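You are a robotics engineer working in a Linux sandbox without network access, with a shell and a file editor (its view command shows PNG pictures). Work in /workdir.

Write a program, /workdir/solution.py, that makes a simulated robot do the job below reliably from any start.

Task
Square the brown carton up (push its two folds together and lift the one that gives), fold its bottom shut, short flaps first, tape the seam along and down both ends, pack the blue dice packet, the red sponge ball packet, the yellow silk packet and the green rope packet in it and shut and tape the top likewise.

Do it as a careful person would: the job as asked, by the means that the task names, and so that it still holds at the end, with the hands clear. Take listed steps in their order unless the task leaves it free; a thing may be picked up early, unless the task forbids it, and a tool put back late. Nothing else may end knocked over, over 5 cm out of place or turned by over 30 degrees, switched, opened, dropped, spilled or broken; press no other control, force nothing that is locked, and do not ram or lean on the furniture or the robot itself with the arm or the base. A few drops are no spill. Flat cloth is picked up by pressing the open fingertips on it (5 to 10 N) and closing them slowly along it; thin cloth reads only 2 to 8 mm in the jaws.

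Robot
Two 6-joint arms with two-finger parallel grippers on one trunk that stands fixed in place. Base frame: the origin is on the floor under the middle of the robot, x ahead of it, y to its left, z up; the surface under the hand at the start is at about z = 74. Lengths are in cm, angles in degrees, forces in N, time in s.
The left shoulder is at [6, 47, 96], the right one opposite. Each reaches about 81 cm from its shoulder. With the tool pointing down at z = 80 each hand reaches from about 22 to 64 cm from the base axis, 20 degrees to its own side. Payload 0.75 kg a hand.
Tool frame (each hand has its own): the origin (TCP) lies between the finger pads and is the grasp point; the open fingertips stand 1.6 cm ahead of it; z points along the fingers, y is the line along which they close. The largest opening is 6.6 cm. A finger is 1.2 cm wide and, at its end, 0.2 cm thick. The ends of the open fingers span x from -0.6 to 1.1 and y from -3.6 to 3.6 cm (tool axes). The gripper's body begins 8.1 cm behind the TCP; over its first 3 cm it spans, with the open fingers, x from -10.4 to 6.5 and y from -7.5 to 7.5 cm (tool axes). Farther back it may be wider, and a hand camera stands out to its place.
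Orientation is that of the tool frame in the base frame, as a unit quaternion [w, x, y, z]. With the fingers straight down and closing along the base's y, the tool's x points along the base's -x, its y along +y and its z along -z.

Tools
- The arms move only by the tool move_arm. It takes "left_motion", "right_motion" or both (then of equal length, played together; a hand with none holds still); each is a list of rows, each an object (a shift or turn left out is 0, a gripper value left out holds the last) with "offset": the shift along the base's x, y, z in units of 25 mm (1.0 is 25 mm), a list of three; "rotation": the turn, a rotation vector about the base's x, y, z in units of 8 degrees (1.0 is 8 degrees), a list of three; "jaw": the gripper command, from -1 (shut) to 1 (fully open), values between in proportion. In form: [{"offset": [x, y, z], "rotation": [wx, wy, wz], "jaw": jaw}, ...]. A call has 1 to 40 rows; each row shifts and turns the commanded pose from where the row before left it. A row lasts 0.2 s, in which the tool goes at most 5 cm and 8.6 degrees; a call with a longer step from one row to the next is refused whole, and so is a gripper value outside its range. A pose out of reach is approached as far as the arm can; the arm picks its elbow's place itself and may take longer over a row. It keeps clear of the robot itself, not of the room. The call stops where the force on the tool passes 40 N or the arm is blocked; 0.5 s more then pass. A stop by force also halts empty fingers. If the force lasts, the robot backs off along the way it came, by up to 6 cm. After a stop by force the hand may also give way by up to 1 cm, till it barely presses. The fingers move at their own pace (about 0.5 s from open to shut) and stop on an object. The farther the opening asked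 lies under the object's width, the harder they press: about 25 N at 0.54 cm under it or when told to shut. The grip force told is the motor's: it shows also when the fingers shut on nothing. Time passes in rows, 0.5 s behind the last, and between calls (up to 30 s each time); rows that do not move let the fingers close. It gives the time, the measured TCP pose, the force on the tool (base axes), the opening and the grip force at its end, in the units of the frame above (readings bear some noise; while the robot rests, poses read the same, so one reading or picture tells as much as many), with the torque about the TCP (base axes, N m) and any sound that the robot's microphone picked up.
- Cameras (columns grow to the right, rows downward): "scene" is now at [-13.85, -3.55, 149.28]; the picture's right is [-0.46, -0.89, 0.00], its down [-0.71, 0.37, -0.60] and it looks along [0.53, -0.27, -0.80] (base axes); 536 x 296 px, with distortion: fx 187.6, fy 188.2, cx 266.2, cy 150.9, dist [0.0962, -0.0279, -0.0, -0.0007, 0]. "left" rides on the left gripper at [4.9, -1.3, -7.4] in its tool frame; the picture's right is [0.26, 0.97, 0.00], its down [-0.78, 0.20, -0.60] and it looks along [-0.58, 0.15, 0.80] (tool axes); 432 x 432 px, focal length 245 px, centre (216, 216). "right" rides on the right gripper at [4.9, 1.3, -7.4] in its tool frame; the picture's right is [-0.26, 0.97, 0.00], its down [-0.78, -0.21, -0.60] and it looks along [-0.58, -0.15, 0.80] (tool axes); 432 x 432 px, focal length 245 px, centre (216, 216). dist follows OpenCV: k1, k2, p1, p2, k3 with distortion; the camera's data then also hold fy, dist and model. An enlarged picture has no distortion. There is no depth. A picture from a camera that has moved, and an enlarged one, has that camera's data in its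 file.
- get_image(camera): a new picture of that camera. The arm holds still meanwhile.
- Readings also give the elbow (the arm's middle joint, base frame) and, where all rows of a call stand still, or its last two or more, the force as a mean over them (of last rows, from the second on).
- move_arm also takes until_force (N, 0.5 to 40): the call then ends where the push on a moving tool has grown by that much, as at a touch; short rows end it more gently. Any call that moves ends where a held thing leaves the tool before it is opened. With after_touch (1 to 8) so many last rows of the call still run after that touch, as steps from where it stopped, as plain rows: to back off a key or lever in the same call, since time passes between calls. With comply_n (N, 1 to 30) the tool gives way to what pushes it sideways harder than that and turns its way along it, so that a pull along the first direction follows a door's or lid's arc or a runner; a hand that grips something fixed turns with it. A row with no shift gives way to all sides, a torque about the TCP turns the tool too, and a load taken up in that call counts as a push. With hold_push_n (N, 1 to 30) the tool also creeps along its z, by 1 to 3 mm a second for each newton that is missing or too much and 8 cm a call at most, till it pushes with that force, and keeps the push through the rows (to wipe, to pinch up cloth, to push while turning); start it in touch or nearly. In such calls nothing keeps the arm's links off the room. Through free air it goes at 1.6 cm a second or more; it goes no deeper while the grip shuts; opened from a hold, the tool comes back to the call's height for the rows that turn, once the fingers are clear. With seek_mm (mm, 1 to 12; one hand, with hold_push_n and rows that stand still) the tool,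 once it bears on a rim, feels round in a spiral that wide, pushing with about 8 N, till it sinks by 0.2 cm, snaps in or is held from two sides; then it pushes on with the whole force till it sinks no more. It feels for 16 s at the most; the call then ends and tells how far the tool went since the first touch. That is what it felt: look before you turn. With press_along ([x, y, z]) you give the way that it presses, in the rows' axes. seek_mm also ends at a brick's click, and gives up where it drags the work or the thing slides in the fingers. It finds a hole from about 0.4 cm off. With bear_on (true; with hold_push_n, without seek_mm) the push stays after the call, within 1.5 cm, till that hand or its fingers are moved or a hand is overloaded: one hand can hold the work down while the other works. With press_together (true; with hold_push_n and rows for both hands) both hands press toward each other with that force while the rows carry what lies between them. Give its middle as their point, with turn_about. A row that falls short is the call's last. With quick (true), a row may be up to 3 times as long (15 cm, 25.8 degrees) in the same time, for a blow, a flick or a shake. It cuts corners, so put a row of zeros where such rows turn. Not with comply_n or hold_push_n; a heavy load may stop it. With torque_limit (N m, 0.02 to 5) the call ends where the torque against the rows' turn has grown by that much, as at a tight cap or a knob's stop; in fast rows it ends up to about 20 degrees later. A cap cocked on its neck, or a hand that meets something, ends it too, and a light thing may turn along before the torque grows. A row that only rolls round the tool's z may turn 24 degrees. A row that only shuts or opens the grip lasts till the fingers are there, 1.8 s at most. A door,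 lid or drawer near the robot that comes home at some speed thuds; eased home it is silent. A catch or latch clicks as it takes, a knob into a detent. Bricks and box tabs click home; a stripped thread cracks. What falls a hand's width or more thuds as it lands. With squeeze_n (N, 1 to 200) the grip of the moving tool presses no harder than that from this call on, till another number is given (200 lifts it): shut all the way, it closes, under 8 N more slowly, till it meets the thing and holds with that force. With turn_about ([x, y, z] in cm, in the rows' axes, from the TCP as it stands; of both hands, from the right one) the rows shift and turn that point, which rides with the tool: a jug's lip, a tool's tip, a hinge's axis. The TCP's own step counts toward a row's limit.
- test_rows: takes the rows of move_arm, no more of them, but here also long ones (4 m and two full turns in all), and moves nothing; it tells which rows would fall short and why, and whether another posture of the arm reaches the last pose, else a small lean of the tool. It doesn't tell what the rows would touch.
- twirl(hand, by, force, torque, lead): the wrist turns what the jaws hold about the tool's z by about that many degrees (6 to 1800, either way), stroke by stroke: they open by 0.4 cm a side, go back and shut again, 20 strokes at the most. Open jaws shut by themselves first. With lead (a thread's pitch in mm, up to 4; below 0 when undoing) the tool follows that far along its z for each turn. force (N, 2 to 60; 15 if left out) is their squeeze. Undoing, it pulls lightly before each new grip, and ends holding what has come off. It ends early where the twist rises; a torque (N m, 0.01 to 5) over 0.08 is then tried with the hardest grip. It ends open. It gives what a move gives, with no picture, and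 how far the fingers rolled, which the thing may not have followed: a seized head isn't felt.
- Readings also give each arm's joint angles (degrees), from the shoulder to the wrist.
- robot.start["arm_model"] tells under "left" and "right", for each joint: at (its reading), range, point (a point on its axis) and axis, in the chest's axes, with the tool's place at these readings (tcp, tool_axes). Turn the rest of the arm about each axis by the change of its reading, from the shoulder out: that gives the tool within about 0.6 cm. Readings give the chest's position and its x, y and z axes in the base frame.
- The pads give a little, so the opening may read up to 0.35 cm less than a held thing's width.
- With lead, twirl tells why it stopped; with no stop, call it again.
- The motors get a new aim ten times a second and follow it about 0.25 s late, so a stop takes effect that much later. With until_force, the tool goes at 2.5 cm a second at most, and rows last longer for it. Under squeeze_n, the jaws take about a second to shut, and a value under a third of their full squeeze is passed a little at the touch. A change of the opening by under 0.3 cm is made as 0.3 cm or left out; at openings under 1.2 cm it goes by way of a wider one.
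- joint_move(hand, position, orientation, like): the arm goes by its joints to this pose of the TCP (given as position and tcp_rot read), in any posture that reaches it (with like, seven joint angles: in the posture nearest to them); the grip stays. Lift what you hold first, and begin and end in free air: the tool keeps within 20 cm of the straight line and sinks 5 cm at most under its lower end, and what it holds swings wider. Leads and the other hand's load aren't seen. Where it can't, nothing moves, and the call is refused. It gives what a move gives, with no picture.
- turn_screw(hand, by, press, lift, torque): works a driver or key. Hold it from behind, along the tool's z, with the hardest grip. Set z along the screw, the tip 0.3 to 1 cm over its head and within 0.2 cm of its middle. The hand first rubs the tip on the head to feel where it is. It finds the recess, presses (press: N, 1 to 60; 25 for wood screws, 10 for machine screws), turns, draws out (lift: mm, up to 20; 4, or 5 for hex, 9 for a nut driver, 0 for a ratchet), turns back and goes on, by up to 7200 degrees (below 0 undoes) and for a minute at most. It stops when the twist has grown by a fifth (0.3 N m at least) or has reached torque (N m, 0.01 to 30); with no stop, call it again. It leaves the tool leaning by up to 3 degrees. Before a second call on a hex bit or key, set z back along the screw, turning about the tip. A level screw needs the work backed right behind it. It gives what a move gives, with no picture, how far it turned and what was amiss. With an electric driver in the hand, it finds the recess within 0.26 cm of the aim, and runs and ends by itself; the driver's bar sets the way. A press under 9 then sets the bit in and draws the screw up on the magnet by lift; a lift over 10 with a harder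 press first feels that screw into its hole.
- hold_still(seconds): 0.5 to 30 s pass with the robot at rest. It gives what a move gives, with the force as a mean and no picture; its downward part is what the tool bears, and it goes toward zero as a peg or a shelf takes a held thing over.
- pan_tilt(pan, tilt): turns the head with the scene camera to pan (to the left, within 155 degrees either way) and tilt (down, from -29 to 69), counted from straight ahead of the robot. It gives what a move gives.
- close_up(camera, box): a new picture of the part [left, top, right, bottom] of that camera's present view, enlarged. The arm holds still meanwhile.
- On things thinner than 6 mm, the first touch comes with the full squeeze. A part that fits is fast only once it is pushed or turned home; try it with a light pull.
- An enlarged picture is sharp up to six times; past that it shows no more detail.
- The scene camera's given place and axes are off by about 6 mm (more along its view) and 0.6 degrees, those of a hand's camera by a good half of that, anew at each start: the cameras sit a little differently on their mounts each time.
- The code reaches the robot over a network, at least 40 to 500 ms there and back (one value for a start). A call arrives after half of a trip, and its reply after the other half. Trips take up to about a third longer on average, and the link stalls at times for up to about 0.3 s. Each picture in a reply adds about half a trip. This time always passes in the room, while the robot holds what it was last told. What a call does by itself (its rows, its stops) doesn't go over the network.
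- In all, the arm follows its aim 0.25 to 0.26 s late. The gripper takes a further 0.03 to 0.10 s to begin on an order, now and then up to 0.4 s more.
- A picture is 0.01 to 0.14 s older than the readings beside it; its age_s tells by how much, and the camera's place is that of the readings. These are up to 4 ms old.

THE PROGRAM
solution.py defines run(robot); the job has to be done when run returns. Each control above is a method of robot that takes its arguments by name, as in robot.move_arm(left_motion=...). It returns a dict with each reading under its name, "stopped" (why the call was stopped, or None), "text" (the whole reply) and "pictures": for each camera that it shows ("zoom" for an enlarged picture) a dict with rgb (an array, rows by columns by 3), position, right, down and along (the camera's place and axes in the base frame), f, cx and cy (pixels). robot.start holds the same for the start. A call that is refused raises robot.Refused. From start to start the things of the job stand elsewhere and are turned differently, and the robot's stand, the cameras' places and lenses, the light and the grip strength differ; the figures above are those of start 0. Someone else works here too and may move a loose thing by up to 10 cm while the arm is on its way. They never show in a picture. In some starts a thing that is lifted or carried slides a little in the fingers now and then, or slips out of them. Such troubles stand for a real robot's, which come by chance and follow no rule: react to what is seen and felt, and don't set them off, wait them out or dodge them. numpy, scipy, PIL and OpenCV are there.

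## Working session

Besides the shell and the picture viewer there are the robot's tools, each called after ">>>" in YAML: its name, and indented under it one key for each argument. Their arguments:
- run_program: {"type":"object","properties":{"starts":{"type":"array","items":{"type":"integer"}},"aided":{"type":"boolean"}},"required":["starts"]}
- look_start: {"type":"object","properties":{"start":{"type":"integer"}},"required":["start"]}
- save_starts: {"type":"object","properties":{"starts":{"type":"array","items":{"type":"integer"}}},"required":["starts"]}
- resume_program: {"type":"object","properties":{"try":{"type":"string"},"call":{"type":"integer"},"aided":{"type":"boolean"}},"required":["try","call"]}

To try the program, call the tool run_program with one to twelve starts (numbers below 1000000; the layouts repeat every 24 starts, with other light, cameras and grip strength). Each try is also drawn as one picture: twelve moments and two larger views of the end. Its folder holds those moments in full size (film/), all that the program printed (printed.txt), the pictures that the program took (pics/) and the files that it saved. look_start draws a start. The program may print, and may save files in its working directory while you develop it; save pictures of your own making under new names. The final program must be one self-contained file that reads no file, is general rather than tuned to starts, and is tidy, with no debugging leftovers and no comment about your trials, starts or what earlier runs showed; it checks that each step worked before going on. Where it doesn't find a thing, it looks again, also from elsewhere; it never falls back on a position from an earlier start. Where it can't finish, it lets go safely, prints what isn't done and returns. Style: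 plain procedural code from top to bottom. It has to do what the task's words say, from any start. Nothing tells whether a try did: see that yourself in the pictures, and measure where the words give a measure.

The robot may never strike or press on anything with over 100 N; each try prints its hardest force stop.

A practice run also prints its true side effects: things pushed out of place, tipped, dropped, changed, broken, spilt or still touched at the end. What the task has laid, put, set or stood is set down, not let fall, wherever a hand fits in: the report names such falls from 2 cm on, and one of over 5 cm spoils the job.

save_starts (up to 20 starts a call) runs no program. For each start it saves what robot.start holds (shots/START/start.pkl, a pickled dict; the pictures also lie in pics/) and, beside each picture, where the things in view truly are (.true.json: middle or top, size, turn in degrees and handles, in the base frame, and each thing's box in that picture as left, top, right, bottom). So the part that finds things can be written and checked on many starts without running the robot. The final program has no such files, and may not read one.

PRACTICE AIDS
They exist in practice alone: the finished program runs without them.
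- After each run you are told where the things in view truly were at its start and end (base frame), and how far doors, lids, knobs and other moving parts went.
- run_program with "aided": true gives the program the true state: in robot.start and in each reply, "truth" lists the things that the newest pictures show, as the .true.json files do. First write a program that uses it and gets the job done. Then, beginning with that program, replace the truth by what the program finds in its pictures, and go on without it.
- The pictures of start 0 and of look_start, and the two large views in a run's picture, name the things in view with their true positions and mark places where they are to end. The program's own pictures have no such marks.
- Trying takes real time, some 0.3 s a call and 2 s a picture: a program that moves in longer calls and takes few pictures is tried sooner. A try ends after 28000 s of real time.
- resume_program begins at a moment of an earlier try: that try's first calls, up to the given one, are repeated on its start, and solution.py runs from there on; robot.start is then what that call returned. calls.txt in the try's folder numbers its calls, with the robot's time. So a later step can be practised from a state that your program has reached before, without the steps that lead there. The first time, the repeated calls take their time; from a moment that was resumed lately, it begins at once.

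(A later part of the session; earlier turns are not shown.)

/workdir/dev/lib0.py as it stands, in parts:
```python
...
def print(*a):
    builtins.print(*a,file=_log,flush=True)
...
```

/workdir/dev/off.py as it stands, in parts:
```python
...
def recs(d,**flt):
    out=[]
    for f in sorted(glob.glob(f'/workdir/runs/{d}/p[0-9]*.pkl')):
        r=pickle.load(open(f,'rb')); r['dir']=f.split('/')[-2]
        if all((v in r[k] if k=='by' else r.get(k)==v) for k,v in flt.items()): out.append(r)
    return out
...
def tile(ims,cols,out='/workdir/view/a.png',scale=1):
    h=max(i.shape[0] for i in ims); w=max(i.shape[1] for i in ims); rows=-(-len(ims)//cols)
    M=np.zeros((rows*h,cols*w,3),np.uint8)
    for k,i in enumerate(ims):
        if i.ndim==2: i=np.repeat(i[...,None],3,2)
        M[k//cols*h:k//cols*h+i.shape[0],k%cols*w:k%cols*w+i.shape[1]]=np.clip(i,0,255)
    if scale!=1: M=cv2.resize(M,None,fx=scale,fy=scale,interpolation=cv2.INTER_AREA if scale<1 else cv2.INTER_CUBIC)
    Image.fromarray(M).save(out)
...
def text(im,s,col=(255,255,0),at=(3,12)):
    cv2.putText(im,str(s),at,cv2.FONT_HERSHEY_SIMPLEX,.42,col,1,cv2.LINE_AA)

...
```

```bash
cd /workdir; cat src/50_flat.py; cat dev/hooks.py dev/f3.py
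```

```text
# ---------------------------------------------------------------- making room

def outline(place, yaw, x, y):
    """Points round a level rectangle."""
    corners = np.array([(x[0], y[0], 0), (x[1], y[0], 0), (x[1], y[1], 0), (x[0], y[1], 0)], float)
    sides = [np.linspace(a, b, 12, endpoint=False) for a, b in zip(corners, np.roll(corners, -1, 0))]
    return place + np.vstack(sides) @ rot(Z, yaw).T


def gun_points(place, yaw):
    return place + np.vstack([GUN_ROLL, GUN_HANDLE, GUN_ROLLER, GUN_ROLLER / 2]) @ rot(Z, yaw).T


def clearance(points, place, yaw, half):
    """How far the nearest point lies outside a level rectangle; below 0 inside it."""
    over = np.abs((points - place) @ rot(Z, yaw))[:, :2] - half
    return (np.linalg.norm(np.maximum(over, 0), axis=1) + np.minimum(over.max(1), 0)).min()


def survey():
    """Finds the table's edge, the packets, the tray and the gun."""
    cam = look_at(vec(45, -15, TABLE), 34)
    maps = colours(cam['rgb'])
    S['wood'] = vec(*[np.median(plan_view(cam, maps[k], vec(45, -25, TABLE), (30, 80), 0.5)) for k in 'rb'])
    S['edge'] = find_table_edge(cam)
    S['gun'] = S['gun home'] = insist('the tape gun', find_gun)
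    S['packets'] = {name: insist(f'the {name} packet', find_packet, name, vec(46, 10, 0), (24, 26), TRAY_FLOOR)
                    for name in PACKETS}
    middle = level(np.mean([place for place, _ in S['packets'].values()], 0), TRAY_FLOOR)
    yaw = S['packets']['yellow'][1] + np.arange(-18, 19, 6)
    S['tray'] = outline(*insist('the tray', locate, tray_model(), middle, 5, yaw, 16, 0.1), (-10.5, 10.5), (-13.5, 13.5))


def insist(what, find, *args):
    """Looks for a thing, and once more with the hands out of the way."""
    found = find(*args)
    if found is None:
        park(*[h for h in HANDS if h not in S['busy']])
        found = find(*args)
    if found is None:
        raise Trouble(f'I cannot find {what}')
    return found


def slide_gun(goal, goal_yaw):
    """Slides the tape gun over the table by its handle."""
    for _ in range(3):
        place, yaw = S['gun'] = insist('the tape gun', find_gun)
        if norm(place - goal) < 1.5 and abs(wrap(yaw - goal_yaw)) < 8:
            return

        def grip(t):
            a = yaw + wrap(goal_yaw - yaw) * t
            return place + (goal - place) * t + rot(Z, a) @ vec(-7, -1.8, 0), tilted(heading(a), 0)

        travel(right=raised(grip(0), 12) + (6.0,))
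        come_down(6, right=grip(0))
        jaws('right', 0, 4)
        if gap('right') > 1:
            follow(right=[grip(t) for t in (0.3, 0.6, 0.9, 1, 1)], mask=FLAT, step=1)
        jaws('right', 6)
        relax('right')
        park('right')
    S['gun'] = insist('the tape gun', find_gun)


def make_room():
    """Slides the gun to the right where the carton needs its place or the wrist could not take it."""
    place, yaw = S['gun']
    place = vec(np.clip(place[0], 42, 56), min(place[1], S['tray'][:, 1].min() - 52), place[2])
    S['gun rest'] = place, bearing(place - shoulder('right')) + 22
    if norm(place - S['gun'][0]) > 2 or not -8 < wrap(yaw - S['gun rest'][1]) < 25:
        slide_gun(*S['gun rest'])
    S['gun rest'] = S['gun']


# ---------------------------------------------------------------- squaring the carton up

FLAT_HALF = vec(18.6, 12.5)


def fold_finger(u, tilt):
    """Axes of the shut left hand as a stop for the left fold: the mount is turned out of the way."""
    return pointing(u * sind(tilt) - Z * cosd(tilt), np.cross(u, Z))


def flat_penalty(place, yaw, things, packets):
    """How badly a flat carton at this place suits the hands that square it up; 0 is good."""
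    u = heading(yaw)
    fold = level(place - u * 18.6, TABLE)
    faults = [1.5 - clearance(things, place, yaw, FLAT_HALF),
              -clearance(things, place, yaw, (21.5, 4.5)),
              -clearance(packets, fold, yaw, (7.5, 12.5)),
              strain('left', *tool_at(fold + u, fold_finger(u, 30))) + 1,
              S['edge'] + 6.5 - fold[0], 35 - fold[0], fold[0] - S['edge'] - 25,
              (abs(wrap(yaw + 90)) - 8) / 4]
    return np.maximum(faults, 0).sum()


def drag_flat(place, yaw, goal, goal_yaw, things):
    """Drags the flat carton under the open fingertips. It only turns while it slides, so the way zigzags."""
    turn = np.clip(wrap(goal_yaw - yaw), -110, 110)
    roll = wrap(yaw + turn / 2 + 90, 180, 20) - yaw - turn / 2
    legs = int(abs(turn) / 10) + 1
    way = []
    for k in range(legs + 1):
        p, a = place + (goal - place) * k / legs, yaw + turn * k / legs
        if 0 < k < legs:
            p = max((p + vec(2.5 * (-1) ** k, d, 0) for d in (0, -1, 1, -2, 2, -4, 4, -6, 6)),
                    key=lambda q: min(2, clearance(things, q, a, FLAT_HALF)))
        way.append(tool_at(level(p, TABLE + 1), tilted(heading(a + roll), 0)))
    travel(right=raised(way[0], 9) + (6.6,))
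    come_down(right=raised(way[0], 1))
    height = aim('right')[0][2] - way[0][0][2]
    follow(right=[raised(w, height) for w in way[:1] + way + way[-1:]], mask=FLAT, gain=0.5, cap=2,
           step=0.8, turn=3, still=3, hold_push_n=8)
    park('right')


def place_flat():
    """Brings the flat carton to where both hands reach its folds."""
    things = np.vstack([S['tray'], gun_points(*S['gun'])])
    packets = np.vstack([outline(p, a, (-PACKETS[n][0] / 2, PACKETS[n][0] / 2), (-2, 2))
                         for n, (p, a) in S['packets'].items()])
    place, yaw = insist('the flat carton', find_flat)
    goals = [(vec(x, y, place[2]), a) for x in range(34, 48) for y in range(-38, -8) for a in (-94, -89, -84)]
    goal, goal_yaw = min(goals, key=lambda g: 0.005 * norm(g[0] - place) + sum(
        flat_penalty(g[0] + vec(d, d, 0), g[1], things, packets) for d in (-0.7, 0.7)))
    for _ in range(5):
        if flat_penalty(place, yaw, things, packets) < flat_penalty(goal, goal_yaw, things, packets) + 0.6:
            break
        drag_flat(place, yaw, goal, goal_yaw, things)
        place, yaw = insist('the flat carton', find_flat)
    return place, yaw


def push_folds(place, yaw):
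    """Pushes the two folds together, lifts the right one and bends the tube past square, as it springs back."""
    u = heading(yaw)
    edge = TIPS + vec(0, 0.2 * np.sign(fold_finger(u, 30)[:, 1] @ u), 0)
    points = {'left': edge, 'right': finger_back(0)}

    def tip(h):
        return pose(h)[0] + pose(h)[1] @ points[h]

    left = tool_at(level(place - u * 19.8, TABLE), fold_finger(u, 30), edge)
    right = tool_at(level(place + u * 20.2, TABLE), tilted(-u, 6), finger_back(0))
    travel(left=raised(left, 12) + (0,), right=raised(right, 12) + (6.6,))
    come_down(left=raised(left, 1.8), right=raised(right, 1.8))
    touch_down('left', 3.5, 12)
    touch_down('right', 3.5, 20)
    shift(left=-Z * 0.5, step=0.5)
    for _ in range(6):
        if (tip('left') - place) @ u > -18.8:
            break
        shift(left=u * 0.8, step=0.4, still=1)
    for _ in range(10):
        if (pose('right')[0] - aim('right')[0]) @ u > 2 or (tip('right') - tip('left')) @ u < 36:
            break
        shift(right=-u * 0.8, step=0.4, still=1)
    stop = aim('left')[0] + aim('left')[1] @ edge
    fold = aim('right')[0] + aim('right')[1] @ finger_back(0)
    span = (tip('right') - tip('left')) @ u

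    def left_at(angle, tilt, height):
        return tool_at(stop + (Z + u * cosd(angle) / sind(angle)) * height, fold_finger(u, tilt), edge)

    def right_at(angle, ease, down, tilt):
        arc = u * (15 * cosd(angle) - 15) + Z * 15 * sind(angle)
        return tool_at(fold + arc + u * ease - Z * down, tilted(-u, tilt), finger_back(0))

    DBG('squeezed', span)
    move(right=right_at(13, 0, 0.5, 6), step=0.4, still=6)
    DBG(13)
    move(right=right_at(28, 0, 0.5, 4), step=0.5)
    DBG(28)
    move(right=[right_at(45, 0.5, 1.0, -3), right_at(60, 0.8, 1.7, -8), right_at(72, 1, 2.5, -15)], step=0.7)
    DBG(72)
    move(left=[left_at(76, 42, 3.5), left_at(85, 55, 7.5), left_at(100, 55, 7.5)], step=0.7, turn=3,
         right=[right_at(76, 1, 3.0, -18), right_at(85, 1, 3.3, -20), right_at(100, 1, 3.3, -20)])
    DBG(100)
    shift(left=Z * 4 - u * 7, step=1)
    shift(left=Z * 10 - u * 8)
    DBG('off')
    move(right=[right_at(*w, -20) for w in ((112, 1.3, 3.0), (124, 1.6, 2.5), (136, 2, 2.1), (147, 2, 1.9))], step=0.8)
    DBG(147)
    move(right=[right_at(*w, -20) for w in ((130, 3.5, 1), (110, 4, 0.8), (90, 5, 0.5))], step=0.8)
    shift(right=u * 4 + Z * 8)
    park(*HANDS)
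    return place - u * 7.5


# ================================================================ DEV
import re, pickle, builtins, time, sys, glob, traceback
np.set_printoptions(precision=1, suppress=True, linewidth=200)
_log = open('log.txt', 'w')
D = {'n': 0, 'T': {}, 'pics': []}
def log(*a):
    builtins.print(f"[{D['n']}]", *a, file=_log, flush=True)
def _truth(r):
    for t in r.get('truth') or []: D['T'][t['name']] = t
def call(name, **args):
    r = getattr(S['robot'], name)(**args)
    D['n'] += 1
    if 'left_position' in r: S['reply'] = r
    _truth(r)
    if name in ('close_up', 'get_image'):
        f = sys._getframe(1); st = []
        while f and len(st) < 5: st.append(f.f_code.co_name); f = f.f_back
        pic = list(r['pictures'].values())[0]
        rec = dict(n=D['n'], by=st, tag=D.get('tag'), stage=D.get('stage'), cam=args['camera'], pic={k: v for k, v in pic.items()}, T={k: dict(v) for k, v in D['T'].items()},
                   seen=[t['name'] for t in r.get('truth') or []], reply={k: v for k, v in S['reply'].items() if k not in ('pictures', 'truth', 'arm_model')},
                   S={k: v for k, v in S.items() if k not in ('robot', 'reply', 'scene', 'back', 'sights', 'heard')})
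        pickle.dump(rec, open(f"p{D['n']:04d}.pkl", 'wb'))
    elif 'text' in r:
        extra = [l for l in r['text'].split('\n') if l and not l.startswith(('time_s', 'left_', 'right_', 'chest', 'head', 'left joints', 'right joints', 'stops so far', 'stopped in'))]
        ex = ' / '.join(extra)
        if r.get('stopped') and 'until_force' not in args: log('  STOP', re.sub(r'the force on the tool passed its limit|\(the readings.*', '', str(r['stopped']))[11:90], sys._getframe(2).f_code.co_name, sys._getframe(3).f_code.co_name)
        ex = re.sub(r'hand out of reach, approached as far as the arm can: |\(1 is at the shoulder\)', '', ex)
        if ex and ('short by' in ex or 'heard' in ex or D.get('verbose')): log('  >>', ex[:160])
    return r
def show(tag='', hands=HANDS):
    r = S['reply']; s = f"{tag} t={r['time_s']}"
    for h in hands:
        p, R = pose(h); cp, cR = aim(h)
        s += f" | {h[0]} p{p} e{p-cp} a{norm(rotvec(R@cR.T)):.1f} F{vec(*r[h+'_wrist_force'])} g{gap(h)}"
    log(s)
def ck(name):
    pickle.dump(({k: v for k, v in S.items() if k not in ('robot', 'reply')}, {k: D[k] for k in ('n', 'T')}), open(f'ck_{name}.pkl', 'wb'))
    log(f'#### ck {name} t={S["reply"]["time_s"]}')
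def resume(robot, run, name):
    s, d = pickle.load(open(glob.glob(f'/workdir/runs/{run:03d}_*/ck_{name}.pkl')[0], 'rb'))
    S.update(dict(crept=set())); S.update(s); D.update(d); S['robot'] = robot; S['reply'] = robot.start; _truth(robot.start)
def ang():
    o = [''.join(w[0] for w in n.split()[2:]) + f"={t['now']:.0f}" for n, t in sorted(D['T'].items()) if 'now' in t]
    c = D['T'].get('brown carton')
    log('     A', ' '.join(o), *([c['centre'], c['yaw'], c['tilt']] if c else []))
def tr(*names):
    for n, t in D['T'].items():
        if any(k in n for k in names): log('     T', n.replace('brown carton', 'bc'), t.get('centre', t.get('top')), *[f'{k}={t[k]}' for k in ('yaw', 'tilt', 'now') if k in t])
_call0 = call
def call(name, **args):
    old = {k: vec(*t['centre']) for k, t in D['T'].items() if 'centre' in t}
    r = _call0(name, **args)
    for t in r.get('truth') or []:
        n = t['name']
        if n in old and n in D.get('seen', ()) and ('packet' in n or n in ('brown carton', 'red tape gun', 'stock tray', 'carton leaflet')):
            d = norm(vec(*t['centre']) - old[n]); near = min(norm(pose(h)[0] - old[n]) for h in HANDS)
            held = n == 'brown carton' or gap('right') < 5 or gap('left') < 5
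            if d > 1.0 and (not held or n in ('stock tray', 'carton leaflet')): log('  MOVED', n, old[n], t['centre'], f'hand {near:.0f}', [f.name for f in traceback.extract_stack()[-5:-1]])
    D['seen'] = [t['name'] for t in r.get('truth') or []]
    return r
def traced(name, after=None):
    f = globals()[name]
    def g(*a, **k):
        r = f(*a, **k)
        if after: after(r, *a, **k)
        else: log(name, r if r is not None else '')
        return r
    globals()[name] = g
def _cmp(name, r, t, period, fix=None):
    if r is None: log(name, 'NOT FOUND'); return
    if t is None: log(name, r[0], f'{r[1]:.0f}'); return
    c = vec(*t['centre']) + (fix(t) if fix else 0)
    log(name, r[0], f'{r[1]:.0f}', 'err', (r[0] - c)[:2], f"{wrap(r[1] - t['yaw'], period):.0f}")
traced('find_flat', lambda r: _cmp('flat', r, D['T'].get('brown carton'), 360, lambda t: heading(t['yaw']) * 7.5))
traced('find_gun', lambda r: _cmp('gun', r, D['T'].get('red tape gun'), 360))
traced('find_packet', lambda r, n, *a: _cmp(n, r, ([t for k, t in D['T'].items() if k.startswith(n) and 'packet' in k] or [None])[0], 180))
traced('fit_errors', lambda r, v: log('cal', r[0], f'{r[1]:.2f}'))
traced('touch_down', lambda r, h, *a: log('touch', h, r, f'tip z {min((pose(h)[0] + FINGERS[[0,1,2,3,8,9,10,11]] * vec(1, gap(h) / 6.6 + .03, 1) @ pose(h)[1].T)[:, 2]):.2f}'))
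def stage(name):
    D['stage'] = name; ck(name)

def DBG(tag, *a, half=22, at=None):
    if not D.get('dbg'): return
    show(f'{tag} {a if a else ""}')
    if D['dbg'] > 1:
        c = D['T'].get('brown carton'); P = at if at is not None else D.get('at', vec(40, -18, 82))
        look_at(P, half)
    ang()
def run(robot):
    for d in glob.glob('/workdir/runs/055_*'):
        s,dd=pickle.load(open(d+'/ck_place.pkl','rb'))
        if norm(s['aim']['left'][0]-robot.start['left_position'])<4 and abs(float([l for l in open(d+'/log.txt') if 'ck place' in l][0].split('t=')[1])-robot.start['time_s'])<3: break
    S.update(crept=set()); S.update(s); D.update(dd); S['robot']=robot; S['reply']=robot.start; _truth(robot.start); log(d)
    p,y=place_flat(); stage('square'); D['dbg']=2; M=push_folds(p,y)
    call('hold_still',seconds=3); look_at(level(M,81),22); ang(); stage('stand')
```

```bash
cd /workdir; cat src/20_see.py src/30_calibrate.py src/90_run.py; cat logs.sh dev/off.py
```

```text
# ---------------------------------------------------------------- finding things in pictures

# Length, width and height of each packet.
PACKETS = {'blue': (8.5, 4.2, 2.8), 'red': (7.8, 4.6, 3.8), 'yellow': (11, 3.6, 2.4), 'green': (9.5, 4, 3.4)}
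TRAY_FLOOR = TABLE + 0.6


def block(x, y, z):
    return np.array([(a, b, c) for a in x for b in y for c in z], float)


def drum(x, y, radius, z):
    return np.array([vec(x, y, c) + heading(a) * radius for a in range(0, 360, 15) for c in z])


# The tape gun in its own axes: x from the handle to the roller, z along the roll's axis.
GUN_HANDLE = block((-15.35, -3.3), (-2.9, -0.7), (-1.5, 1.5))
GUN_HUB = drum(3.5, 0.75, 3.7, (2.5,))
GUN_ROLL = drum(3.5, 0.75, 5.5, (-2.4, 2.4))
GUN_ROLLER = vec(14.1, -5.0, 0)
GUN_HEIGHT = TABLE + 2.9


def colours(rgb):
    """Maps of what each pixel of a picture looks like, mostly from 0 to 1."""
    logs = np.log(cv2.GaussianBlur(rgb.astype(np.float32), (0, 0), 0.7) + 4)
    r, b = logs[..., 0] - logs[..., 1], logs[..., 2] - logs[..., 1]
    light = np.log(rgb.astype(np.float32).sum(-1) + 12)

    def over(v, width=0.2):
        return np.clip(0.5 + v / width, 0, 1)

    wood = S.get('wood', vec(0.24, -0.45))
    unlike = np.hypot(r - wood[0], b - wood[1])
    return {'blue': over(-0.1 - r) * over(b - 0.25),
            'red': over(r - 0.68),
            'yellow': over(-0.95 - b, 0.4) * over(0.38 - r, 0.1),
            'green': over(-0.22 - r) * over(-0.1 - b),
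            'orange': over(r - wood[0] - 0.1, 0.1) * over(wood[1] - 0.15 - b, 0.15),
            'other': np.clip(unlike / 0.25, 0, 1),
            'card': np.clip((r + b - wood.sum()) / 0.07, -1, 2) * over(0.2 - unlike, 0.1),
            'slot': np.clip(cv2.morphologyEx(light, cv2.MORPH_BLACKHAT, np.ones((11, 11))) / 0.5, 0, 1),
            'light': light, 'r': r, 'b': b}


def sample(image, uv):
    return ndimage.map_coordinates(image, [uv[..., 1], uv[..., 0]], order=1, mode='nearest')


def plan_view(cam, image, middle, half, cell):
    """A map of the picture laid out on the level plane through middle: rows along x, columns along y."""
    x, y = np.mgrid[-half[0]:half[0] + 1, -half[1]:half[1] + 1] * cell
    uv = project(cam, middle + np.stack([x, y, 0 * x], -1)).astype(np.float32)
    return cv2.remap(np.float32(image), uv[..., 0], uv[..., 1], cv2.INTER_LINEAR, borderMode=cv2.BORDER_REPLICATE)


def match(cam, model, middle, reach, yaws, cell):
    """The place near middle and the turn at which a model fits a picture best, and how well.

    The model lists (map, weight, convex solids): inside the solids' outline that map is high.
    """
    maps = colours(cam['rgb'])
    size = max(np.linalg.norm(s, axis=1).max() for _, _, solids in model for s in solids)
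    half = int(1.2 * size / cell) + 10
    span = (np.ones(2) * reach / cell).astype(int)
    views = [plan_view(cam, maps[name], middle, span + half, cell) for name, _, _ in model]
    best = None, None, -np.inf
    for yaw in yaws:
        score = 0
        for view, (_, weight, solids) in zip(views, model):
            mask = np.zeros((2 * half + 1,) * 2, np.uint8)
            for solid in solids:
                rays = middle + solid @ rot(Z, yaw).T - cam['place']
                shadow = cam['place'] + rays * (middle[2] - cam['place'][2]) / rays[:, 2:] - middle
                corners = np.round((shadow[:, 1::-1] / cell + half) * 16).astype(np.int32)
                cv2.fillConvexPoly(mask, cv2.convexHull(corners), 255, cv2.LINE_AA, 4)
            mask = mask.astype(np.float32) / 255
            band = mask - cv2.GaussianBlur(mask, (0, 0), 4)
            score = score + cv2.matchTemplate(view, band, cv2.TM_CCORR) * weight / (band * mask).sum()
        if score.max() > best[2]:
            at = np.unravel_index(score.argmax(), score.shape) - span
            best = middle + vec(*at, 0) * cell, float(yaw), float(score.max())
    return best


def locate(model, middle, reach, yaws, half, least):
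    """Finds a model in a wide picture and measures it in a close one. None if it is not there."""
    cam = look_at(middle, min(34, half + 0.6 * np.max(reach)))
    place, yaw, _ = match(cam, model, middle, reach, yaws, 0.4)
    place, yaw, _ = match(cam, model, place, 3, yaw + np.arange(-9, 10, 3), 0.2)
    if np.max(reach) > 6:
        cam = look_at(place, half)
    place, yaw, score = match(cam, model, place, 1.5, yaw + np.arange(-4, 4.1, 1), 0.12)
    return (place, yaw) if score > least else None


def flat_model():
    slots = [block((-3.75, -3.25), (5.1 * s, 12.4 * s), (0.4,)) for s in (1, -1)]
    crease = block((-3.75, -3.25), (-4.5, 4.5), (0.4,))
    sheet = block((-18.5, 18.5), (-12.45, 12.45), (-0.5, 0))
    return [('card', 0.6, [sheet]), ('slot', 0.5, slots), ('slot', -0.3, [crease])]


def gun_model():
    return [('red', 0.7, [GUN_HANDLE, GUN_HUB]), ('orange', 0.3, [GUN_ROLL])]


def packet_model(name):
    return [(name, 1, [block(*[(-v / 2, v / 2) for v in PACKETS[name]])])]


def tray_model():
    return [('other', 1, [block((-9.9, 9.9), (-12.9, 12.9), (0,))])]


def find_flat():
    """The middle of the flat carton and the heading from its left fold to its right one."""
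    return locate(flat_model(), vec(45, -18, TABLE + 0.7), (18, 28), range(0, 360, 6), 19, 0.3)


def find_gun():
    return locate(gun_model(), vec(47, -42, GUN_HEIGHT), (22, 28), range(0, 360, 10), 14, 0.4)


def find_packet(name, middle, reach, floor):
    """A packet's middle and the heading of its length."""
    middle = level(middle, floor + PACKETS[name][2] / 2)
    return locate(packet_model(name), middle, reach, range(0, 180, 12), 10, 0.3)


def find_table_edge(cam):
    """The x at which the table's top begins."""
    middle = vec(30, -20, TABLE)
    maps = colours(cam['rgb'])
    other, light = (np.median(plan_view(cam, maps[k], middle, (24, 40), 0.5), axis=1) for k in ('other', 'light'))
    off = np.flatnonzero((other > 0.7) | (light < np.median(light[-10:]) - 0.6))
    return middle[0] + 0.5 * (off[-1] - 23) if len(off) else middle[0] - 12


# ---------------------------------------------------------------- calibration

# The last 4 cm of an open finger in tool axes: four corners at its end and four farther up.
FINGER = np.vstack([block((-0.14, 0.85), (3.28, 3.47), (1.6,)), block((-1.63, 1.63), (3.71, 5.25), (-2.4,))])
FINGERS = np.vstack([FINGER, FINGER * vec(1, -1, 1)])

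# Postures that show the fingers to the scene camera: x, y, z, heading, tilt and roll.
POSTURES = {
    'left': [(36, 20, 90, -90, 20, 0), (42, 20, 90, -60, 55, 90), (48, 20, 90, -120, 55, 180),
             (48, 20, 86, -120, 20, 0), (30, 20, 90, -90, 40, -90), (30, -10, 90, -120, 55, -90),
             (30, -10, 90, -90, 55, 0), (42, -10, 90, -90, 55, 0)],
    'right': [(30, -45, 90, 150, 20, 180), (42, -45, 90, 60, 55, 135), (30, -45, 90, 90, 20, 0),
              (30, -15, 90, 150, 20, 45), (30, -5, 90, 90, 55, 90), (30, -5, 86, 90, 40, 0),
              (48, -15, 86, 120, 20, 0), (48, -5, 90, 90, 55, -45)]}

# The usual size of six joint offsets for each arm, and of the camera's shift and turn.
USUAL_ERRORS = np.r_[[1.3, 0.9, 0.9, 3, 1.7, 2.5] * 2, [0.45] * 3, [0.4] * 3]


def sight(h):
    """A close picture of an open hand, with the readings that go with it."""
    p, R = reading(h)
    q = inverse(h, p, R)
    cam = look_at(p + R[:, 2], 10)
    light = cv2.GaussianBlur(cam['rgb'].max(2) + 12.0, (0, 0), 0.8)
    return {'hand': h, 'joints': q, 'rest': p - forward(h, q)[0], 'cam': cam, 'light': light}


def seen_at(view, errors, points):
    """Where points of the tool would show in a sight, given all the errors."""
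    first = 6 * HANDS.index(view['hand'])
    p, R = forward(view['hand'], view['joints'] + errors[first:first + 6])
    return project(camera(view['cam'], errors[12:]), p + view['rest'] + points @ R.T)


def finger_outline(view, errors):
    """Points of the tool along the outline of its fingertips, and the outward direction at each."""
    points, normals = [], []
    for finger in np.split(FINGERS, 2):
        uv = seen_at(view, errors, finger)
        hull = cv2.convexHull(uv.astype(np.float32), returnPoints=False).ravel()
        for a, b in zip(hull, np.roll(hull, -1)):
            d = uv[b] - uv[a]
            if min(a, b) < 4 and norm(d) > 2:
                out = unit([d[1], -d[0]])
                n = max(2, int(norm(d) / 3))
                points += [finger[a] + (finger[b] - finger[a]) * (k + 0.5) / n for k in range(n)]
                normals += [out * np.sign(out @ (uv[a] - uv.mean(0)))] * n
    return np.array(points), np.array(normals)


def fingers_roughly(view, errors, reach):
    """Slides the outline over the picture till it is dark inside and light outside."""
    points, normals = finger_outline(view, errors)
    steps = np.arange(-reach, reach + 1, 2.0)
    shifts = np.stack(np.meshgrid(steps, steps), -1).reshape(-1, 1, 2)
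    uv = seen_at(view, errors, points) + shifts
    contrast = np.log(sample(view['light'], uv + 2.5 * normals) / sample(view['light'], uv - 2 * normals))
    shift = shifts[np.clip(contrast, -0.3, 0.4).mean(1).argmax(), 0]
    points = np.array([points.mean(0)] * 2)
    return points, np.eye(2), seen_at(view, errors, points) + shift


def fingers_exactly(view, errors, reach):
    """The step from dark to light that lies next to each point of the outline."""
    points, normals = finger_outline(view, errors)
    uv = seen_at(view, errors, points)
    k = np.arange(-reach, reach + 0.1, 0.25)[:, None, None]
    rise = sample(view['light'], uv + (k + 1) * normals) - sample(view['light'], uv + (k - 1) * normals)
    rise *= np.exp(-(k[..., 0] / reach) ** 2 / 2) / sample(view['light'], uv - 3 * normals)
    best = rise.argmax(0)
    clear = (rise.max(0) > 0.15) & (best > 0) & (best < len(k) - 1)
    return points[clear], normals[clear], (uv + k[best, 0] * normals)[clear]


def fit_errors(views):
    """The joint offsets and camera error that explain the sights, and the usual miss in pixels."""
    errors = np.zeros(18)
    for measure, reach in ((fingers_roughly, 50), (fingers_roughly, 16), (fingers_exactly, 5),
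                           (fingers_exactly, 3), (fingers_exactly, 2.5)):
        found = [measure(view, errors, reach) for view in views]

        def misses(x):
            return np.concatenate([((seen_at(view, x, points) - uv) * normals).sum(1)
                                   for view, (points, normals, uv) in zip(views, found)])

        def cost(x):
            e = misses(x)
            return np.r_[0.3 * e / (1 + (e / 2) ** 2) ** 0.25, x / USUAL_ERRORS]

        errors = least_squares(cost, errors, loss='soft_l1', max_nfev=25).x
    return errors, np.median(np.abs(misses(errors)))


def calibrate():
    """Finds how far the arms' readings and the scene camera are off, from pictures of the fingers."""
    views = []
    for moved in (vec(0, 0, 0), vec(3, -3, 2)):
        for h in HANDS:
            for x, y, z, a, tilt, roll in POSTURES[h]:
                place, R = vec(x, y, z) + moved, tilted(heading(a), tilt, roll)
                travel(**{h: (place + Z * 4, R, 6.6)})
                move(**{h: (place, R)}, still=2)
                views.append(sight(h))
            park(h)
        errors, miss = fit_errors(views)
        if miss < 0.6:
            break
    S.update(offsets={'left': errors[:6], 'right': errors[6:12]}, lens=errors[12:])


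# ---------------------------------------------------------------- the job

def begin(robot):
    S.update(robot=robot, reply=robot.start, lens=np.zeros(6), offsets={h: np.zeros(6) for h in HANDS}, busy=set(),
             crept=set())
    S['aim'] = {h: reading(h) for h in HANDS}
    park(*HANDS)
    call('pan_tilt', pan=-15, tilt=48)
    S['scene'] = call('get_image', camera='scene')['pictures']['scene']
#!/bin/bash
# usage: logs.sh [run] [grep -v pattern]
n=${1:-$(ls /workdir/runs | tail -1 | cut -c1-3)}
for d in /workdir/runs/${n}_*; do echo "== $(basename $d)"; grep -v -E "${2:-####}" $d/log.txt | cut -c1-${W:-190}; tail -n ${P:-4} $d/printed.txt | grep -v -i 'hardest\|^$'; done
# offline helpers
import sys,glob,pickle,os,io
sys.path.insert(0,'/workdir/dev')
for _f in sorted(glob.glob('/workdir/src/*.py')): exec(compile(open(_f).read(),_f,'exec'))
np.set_printoptions(precision=2,suppress=True,linewidth=200)
from PIL import Image
def recs(d,**flt):
    out=[]
    for f in sorted(glob.glob(f'/workdir/runs/{d}/p[0-9]*.pkl')):
        r=pickle.load(open(f,'rb')); r['dir']=f.split('/')[-2]
        if all((v in r[k] if k=='by' else r.get(k)==v) for k,v in flt.items()): out.append(r)
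    return out
def use(r):
    S.update(r['S']); S['reply']=r['reply']
    return camera(r['pic'],S['lens']) if r['cam']=='scene' else r['pic']
def tile(ims,cols,out='/workdir/view/a.png',scale=1):
    h=max(i.shape[0] for i in ims); w=max(i.shape[1] for i in ims); rows=-(-len(ims)//cols)
    M=np.zeros((rows*h,cols*w,3),np.uint8)
    for k,i in enumerate(ims):
        if i.ndim==2: i=np.repeat(i[...,None],3,2)
        M[k//cols*h:k//cols*h+i.shape[0],k%cols*w:k%cols*w+i.shape[1]]=np.clip(i,0,255)
    if scale!=1: M=cv2.resize(M,None,fx=scale,fy=scale,interpolation=cv2.INTER_AREA if scale<1 else cv2.INTER_CUBIC)
    Image.fromarray(M).save(out)
def line(im,cam,P,col=(0,255,0),closed=False,k=1):
    uv=project(cam,np.array(P))*k+(k-1)/2
    cv2.polylines(im,[np.round(uv*16).astype(np.int32)],closed,col,1,cv2.LINE_AA,4)
def text(im,s,col=(255,255,0),at=(3,12)):
    cv2.putText(im,str(s),at,cv2.FONT_HERSHEY_SIMPLEX,.42,col,1,cv2.LINE_AA)

def offcal(R):
    global look_at
    keep=look_at; views=[]
    for r in R:
        h=r['tag'] if r['tag'] in HANDS else None
        if 'sight' in r['by']: h=min(HANDS,key=lambda h:abs(r['reply'][h+'_position'][2]-89))
        if h:
            cam=use(r); look_at=lambda *a:cam; views.append(sight(h))
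    look_at=keep
    return fit_errors(views)
```

>>> resume_program:
  try: "055_start9"
  call: 86
  aided: true

```text
start 9: the program ran to its end; ended at 228 s after 55 calls; force stops 3, the hardest at 41 N; side effects: shirt basket was pushed out of place; post tray was pushed out of place; picture: runs/056_start9/film.png
truly, at the start (base frame, cm): blue dice packet middle [61.9, 8.3, 76.0], turned 106.0 degrees; brown carton inside top [43.5, -22.0, 81.8], turned -90.0 degrees; red sponge ball packet middle [56.8, 1.5, 76.5], turned 101.0 degrees; yellow silk packet middle [49.2, 4.8, 75.8], turned 105.0 degrees; green rope packet middle [44.1, -0.5, 76.3], turned 100.0 degrees; brown carton back bottom flap middle [39.1, -37.0, 75.1], turned to 0.0 degrees (shut 90.0, open 0.0); brown carton back wall middle [48.0, -37.0, 75.1], turned to 178.0 degrees (shut 90.0, open 0.0); brown carton back top flap middle [56.9, -37.0, 75.1], turned to 0.0 degrees (shut 90.0, open 0.0); brown carton front bottom flap middle [39.1, -22.0, 74.2], turned to 0.0 degrees (shut 90.0, open 0.0); brown carton left bottom flap middle [39.5, -18.5, 74.8], turned to 0.0 degrees (shut 90.0, open 0.0); brown carton left wall middle [48.0, -18.5, 74.8], turned to 2.0 degrees (shut 90.0, open 0.0); red tape gun middle [56.0, -58.0, 76.9], turned 10.0 degrees; brown carton front top flap middle [56.9, -22.0, 74.2], turned to 0.0 degrees (shut 90.0, open 0.0); brown carton left top flap middle [56.5, -18.5, 74.8], turned to 0.0 degrees (shut 90.0, open 0.0)
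truly, at the end (base frame, cm): brown carton middle [39.8, -0.6, 74.2], turned -101.0 degrees; blue dice packet middle [70.5, 16.8, 76.0], turned 79.0 degrees; brown carton inside top [35.4, 0.3, 81.9], turned -101.0 degrees; red sponge ball packet middle [62.9, 13.1, 76.5], turned 74.0 degrees; yellow silk packet middle [57.7, 19.5, 75.8], turned 78.0 degrees; green rope packet middle [51.2, 17.0, 76.3], turned 70.0 degrees; red tape gun middle [55.5, -61.4, 76.9], turned 8.0 degrees; brown carton right wall middle [36.2, -18.3, 77.0], turned to 21.7 degrees (shut 90.0, open 0.0); brown carton right bottom flap middle [27.9, -16.6, 77.0], turned to -0.0 degrees (shut 90.0, open 0.0); brown carton right top flap middle [44.6, -20.0, 77.0], turned to 0.2 degrees (shut 90.0, open 0.0); brown carton back wall middle [37.0, -14.3, 80.1], turned to 158.3 degrees (shut 90.0, open 0.0); brown carton back bottom flap middle [28.3, -12.5, 80.1], turned to 0.0 degrees (shut 90.0, open 0.0)
truly, parts that move: brown carton back bottom flap turns from 90 (shut) to 0 (open) degrees: 0 at the start, 0 to 0 on the way, 0 at the end; brown carton back wall turns from 90 (shut) to 0 (open) degrees: 178 at the start, 120.2 to 178 on the way, 158.3 at the end; brown carton back top flap turns from 90 (shut) to 0 (open) degrees: 0 at the start, 0 to 0 on the way, 0 at the end; brown carton front bottom flap turns from 90 (shut) to 0 (open) degrees: 0 at the start, 0 to 0.6 on the way, 0.6 at the end; brown carton left bottom flap turns from 90 (shut) to 0 (open) degrees: 0 at the start, 0 to 0 on the way, 0 at the end; brown carton left wall turns from 90 (shut) to 0 (open) degrees: 2 at the start, 2 to 59.8 on the way, 21.7 at the end; brown carton front top flap turns from 90 (shut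) to 0 (open) degrees: 0 at the start, -0.3 to 0.8 on the way, -0.3 at the end; brown carton left top flap turns from 90 (shut) to 0 (open) degrees: 0 at the start, -0.2 to 1.6 on the way, 1.6 at the end
```

```bash
cd /workdir; W=230 ./logs.sh 056 NONE; ls runs/056_start9 | head -30
```

```text
== 056_start9
[86] /workdir/runs/055_start9
[88] flat [ 48.  -29.4  74.7] 270 err [0.  0.1] 0
[102] flat [ 34.  -30.   74.7] 266 err [-0.1  0.2] 0
[102] #### ck square t=157.5
[110] touch left True tip z 74.37
[112] touch right True tip z 74.29
[121] squeezed (np.float64(37.12907874704626),) t=188.6 | l p[38.5 -9.8 75.8] e[2.5 1.5 0.5] a2.1 F[-3.7 14.3  8.7] g0.0 | r p[ 32.9 -47.9  76. ] e[ 0.1 -2.2 -0. ] a2.9 F[ -2.1 -19.3   3. ] g6.58
[122]      A bbf=0 btf=0 bw=178 fbf=0 ftf=0 lbf=0 ltf=0 lw=2 rbf=-0 [36.3, -21.6, 74.2] -97.0 0
[123] 13  t=192.5 | l p[38.7 -9.7 75.8] e[2.7 1.6 0.5] a2.2 F[-2.5 14.6  8.3] g0.0 | r p[ 32.5 -47.4  78.4] e[-0.3 -2.  -0.4] a4.3 F[ -3.4 -16.9  -6.4] g6.58
[124]      A bbf=0 btf=0 bw=169 fbf=0 ftf=1 lbf=0 ltf=-0 lw=11 rbf=-0 [36.3, -21.5, 74.2] -98.0 1
[125] 28  t=195.1 | l p[38.8 -9.6 75.8] e[2.7 1.7 0.5] a2.2 F[-1.3 13.3  8.1] g0.0 | r p[ 32.7 -46.1  82.2] e[-0.2 -2.2 -0.4] a4.4 F[ -4.3 -16.4  -2.4] g6.58
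[126]      A bbf=0 btf=0 bw=154 fbf=0 ftf=1 lbf=0 ltf=-0 lw=26 rbf=-0 [36.3, -21.5, 74.2] -98.0 0
[127]   STOP row 15 (right hand):  at 40 N  move push_folds
[127] 72  t=198.8 | l p[38.8 -9.5 75.8] e[2.7 1.7 0.5] a2.2 F[-7.6  9.9  1.4] g0.0 | r p[ 33.5 -41.3  87.9] e[0. 0. 0.] a0.0 F[5.7 1.4 0.3] g6.58
[128]      A bbf=0 btf=0 bw=125 fbf=0 ftf=1 lbf=0 ltf=-0 lw=55 rbf=-0 [36.4, -21.6, 74.2] -97.0 0
[129]   STOP row 11 (right hand):  at 41 N  move push_folds
[129] 100  t=201.8 | l p[39.8 -8.2 75.8] e[0. 0. 0.] a0.0 F[-7.4  9.9  1.5] g0.0 | r p[ 34.4 -38.8  88.8] e[0. 0. 0.] a0.0 F[5.4 1.2 1.3] g6.58
[130]      A bbf=0 btf=0 bw=120 fbf=1 ftf=1 lbf=0 ltf=-0 lw=60 rbf=-0 [37.3, -20.4, 74.3] -98.0 1
[132] off  t=206.1 | l p[41.2  6.2 89.3] e[ 0.3 -0.5 -0.5] a0.3 F[11.9 -8.7 -5. ] g0.0 | r p[ 34.3 -38.9  88.7] e[-0.1 -0.  -0.1] a0.2 F[3.4 0.5 1. ] g6.58
[133]      A bbf=0 btf=0 bw=122 fbf=1 ftf=1 lbf=0 ltf=-0 lw=58 rbf=-0 [37.3, -20.2, 74.2] -98.0 0
[134]   STOP row 27 (right hand):  at 40 N  move push_folds
[134]   MOVED stock tray [53.2  3.7 74.6] [60.7, 16.7, 74.6] hand 19 ['<module>', 'run', 'push_folds', 'move']
[134] 147  t=212.4 | l p[41.1  6.3 89.3] e[ 0.2 -0.4 -0.5] a0.4 F[-4.1  3.  -1. ] g0.0 | r p[ 34.5 -24.   83.5] e[0. 0. 0.] a0.0 F[ 8.5  8.7 -5.8] g6.58
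[135]      A bbf=0 btf=0 bw=158 fbf=1 ftf=-0 lbf=0 ltf=2 lw=22 rbf=-0 [39.8, -0.6, 74.2] -101.0 0
[141]      A bbf=0 btf=0 bw=158 fbf=1 ftf=-0 lbf=0 ltf=2 lw=22 rbf=-0 [39.8, -0.6, 74.2] -101.0 0
[141] #### ck stand t=227.7
calls.txt
ck_square.pkl
ck_stand.pkl
film
film.png
log.txt
p0087.pkl
p0088.pkl
p0101.pkl
p0102.pkl
p0122.pkl
p0124.pkl
p0126.pkl
p0128.pkl
p0130.pkl
p0133.pkl
p0135.pkl
p0141.pkl
pics
printed.txt
solution.py
```

```bash
cd /workdir; cat dev/s1.py; cat > dev/tl.py <<'E'
import sys
exec(open('/workdir/dev/off.py').read())
# usage: tl.py run first last cols [scale]
R=[r for r in recs(sys.argv[1]) if int(sys.argv[2])<=r['n']<=int(sys.argv[3])]
ims=[]
for r in R:
    im=r['pic']['rgb'].copy(); text(im,f"{r['dir']} {r['n']} {r['by'][1] if len(r['by'])>1 else ''} {r['by'][2] if len(r['by'])>2 else ''}"); ims.append(im)
tile(ims,int(sys.argv[4]),scale=float(sys.argv[5]) if len(sys.argv)>5 else 1)
print(len(ims), ims[0].shape)
E
python3 dev/tl.py 056_start9 120 135 3
```

```text
def square(C,u,slide=8,dbg=True):
    w=np.cross(Z,u); FL=C-11*u; FR=C+26*u
    def look(t=''):
        if dbg: zoom(C+Z*7+u*7,21); ang()
    def RL(t): return ylean(u,t,-w)
    ol=V(0,0.2*np.sign(RL(32)[:,1]@u),1.6)
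    RR=tilted(-u,0)
    pl=tipat(FL-1.0*u+Z*.4,RL(32),ol); pr=tipat(FR+1.3*u+Z*.3,RR,face(0))
    move(left=(pl+Z*9,RL(32),-1),right=(pr+Z*9,RR,1),tag=None)
    head(C+7*u)
    move(left=(pl+Z*1.5,RL(32)),right=(pr+Z*1.0,RR),tag=None)
    touch('left',pl-Z*1.5,12); touch('right',pr-Z*1.5,20)
    pl=pose('left')[0]; pr=pose('right')[0]
    move(left=(pl+u*2.2-Z*.2,RL(32)),right=(pr-u*3.6,RR),step=.5)
    L=pose('left')[0]+pose('left')[1]@ol; Rt=pose('right')[0]+pose('right')[1]@face(0)
    print('span',np.linalg.norm(L-Rt))
    L0=pl+RL(32)@ol+u*2.2-Z*.2; R0=pr+RR@face(0)-u*3.6
    def both(a,s,ease,down,tr,tl=32,h=0,**kw):
        R=tilted(-u,tr)
        tipR=R0+u*(15*cosd(a)-15+s+ease)+Z*(15*sind(a)-.5-down)
        tipL=L0+u*(s+h/np.tan(np.radians(a)))+Z*h
        return move(left=(tipat(tipL,RL(tl),ol),RL(tl)),right=(tipat(tipR,R,face(0)),R),tag=str(a),**kw)
    both(13,0,0,0,0,step=.4,still=6); look()
    both(28,0,0,0,0,step=.5); look()
    both(45,.3*slide,.5,.5,-3,step=.7); 
    both(60,.65*slide,.8,1.2,-8,step=.7); look()
    both(76,slide,1.0,2.2,-15,34,step=.7); look()
    both(78,slide,1.0,2.5,-18,45,3,step=.7,turn=3); look()
    both(85,slide,1.0,2.8,-20,58,6,step=.7,turn=3); look()
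    both(100,slide,1.0,2.8,-20,58,6,step=.7,turn=3); look()
    ck('held')
    shift(left=-u*7+Z*3,step=1); shift(left=-u*8+Z*10,tag=None); look()
    def arc(a,ease,down,tr=-20,**kw):
        R=tilted(-u,tr); tipR=R0+u*(15*cosd(a)-15+slide+ease)+Z*(15*sind(a)-.5-down)
        return move(right=(tipat(tipR,R,face(0)),R),tag=str(a),step=.8,**kw)
    for a,e,d in ((112,1.3,2.5),(124,1.6,2.0),(136,2,1.6),(147,2,1.4)): arc(a,e,d); look()
    for a,e,d in ((130,3.5,.5),(110,4,.3),(90,5,0)): arc(a,e,d)
    look()
    shift(right=u*4+Z*8,tag=None); wait(5); look()
    ck('square')
def run(robot):
    init(robot)
    c=S['T']['brown carton']; C=V(*c['centre']); C[2]=74
    square(C,rot(Z,c['yaw'])[:,0])
7 (294, 536, 3)
```

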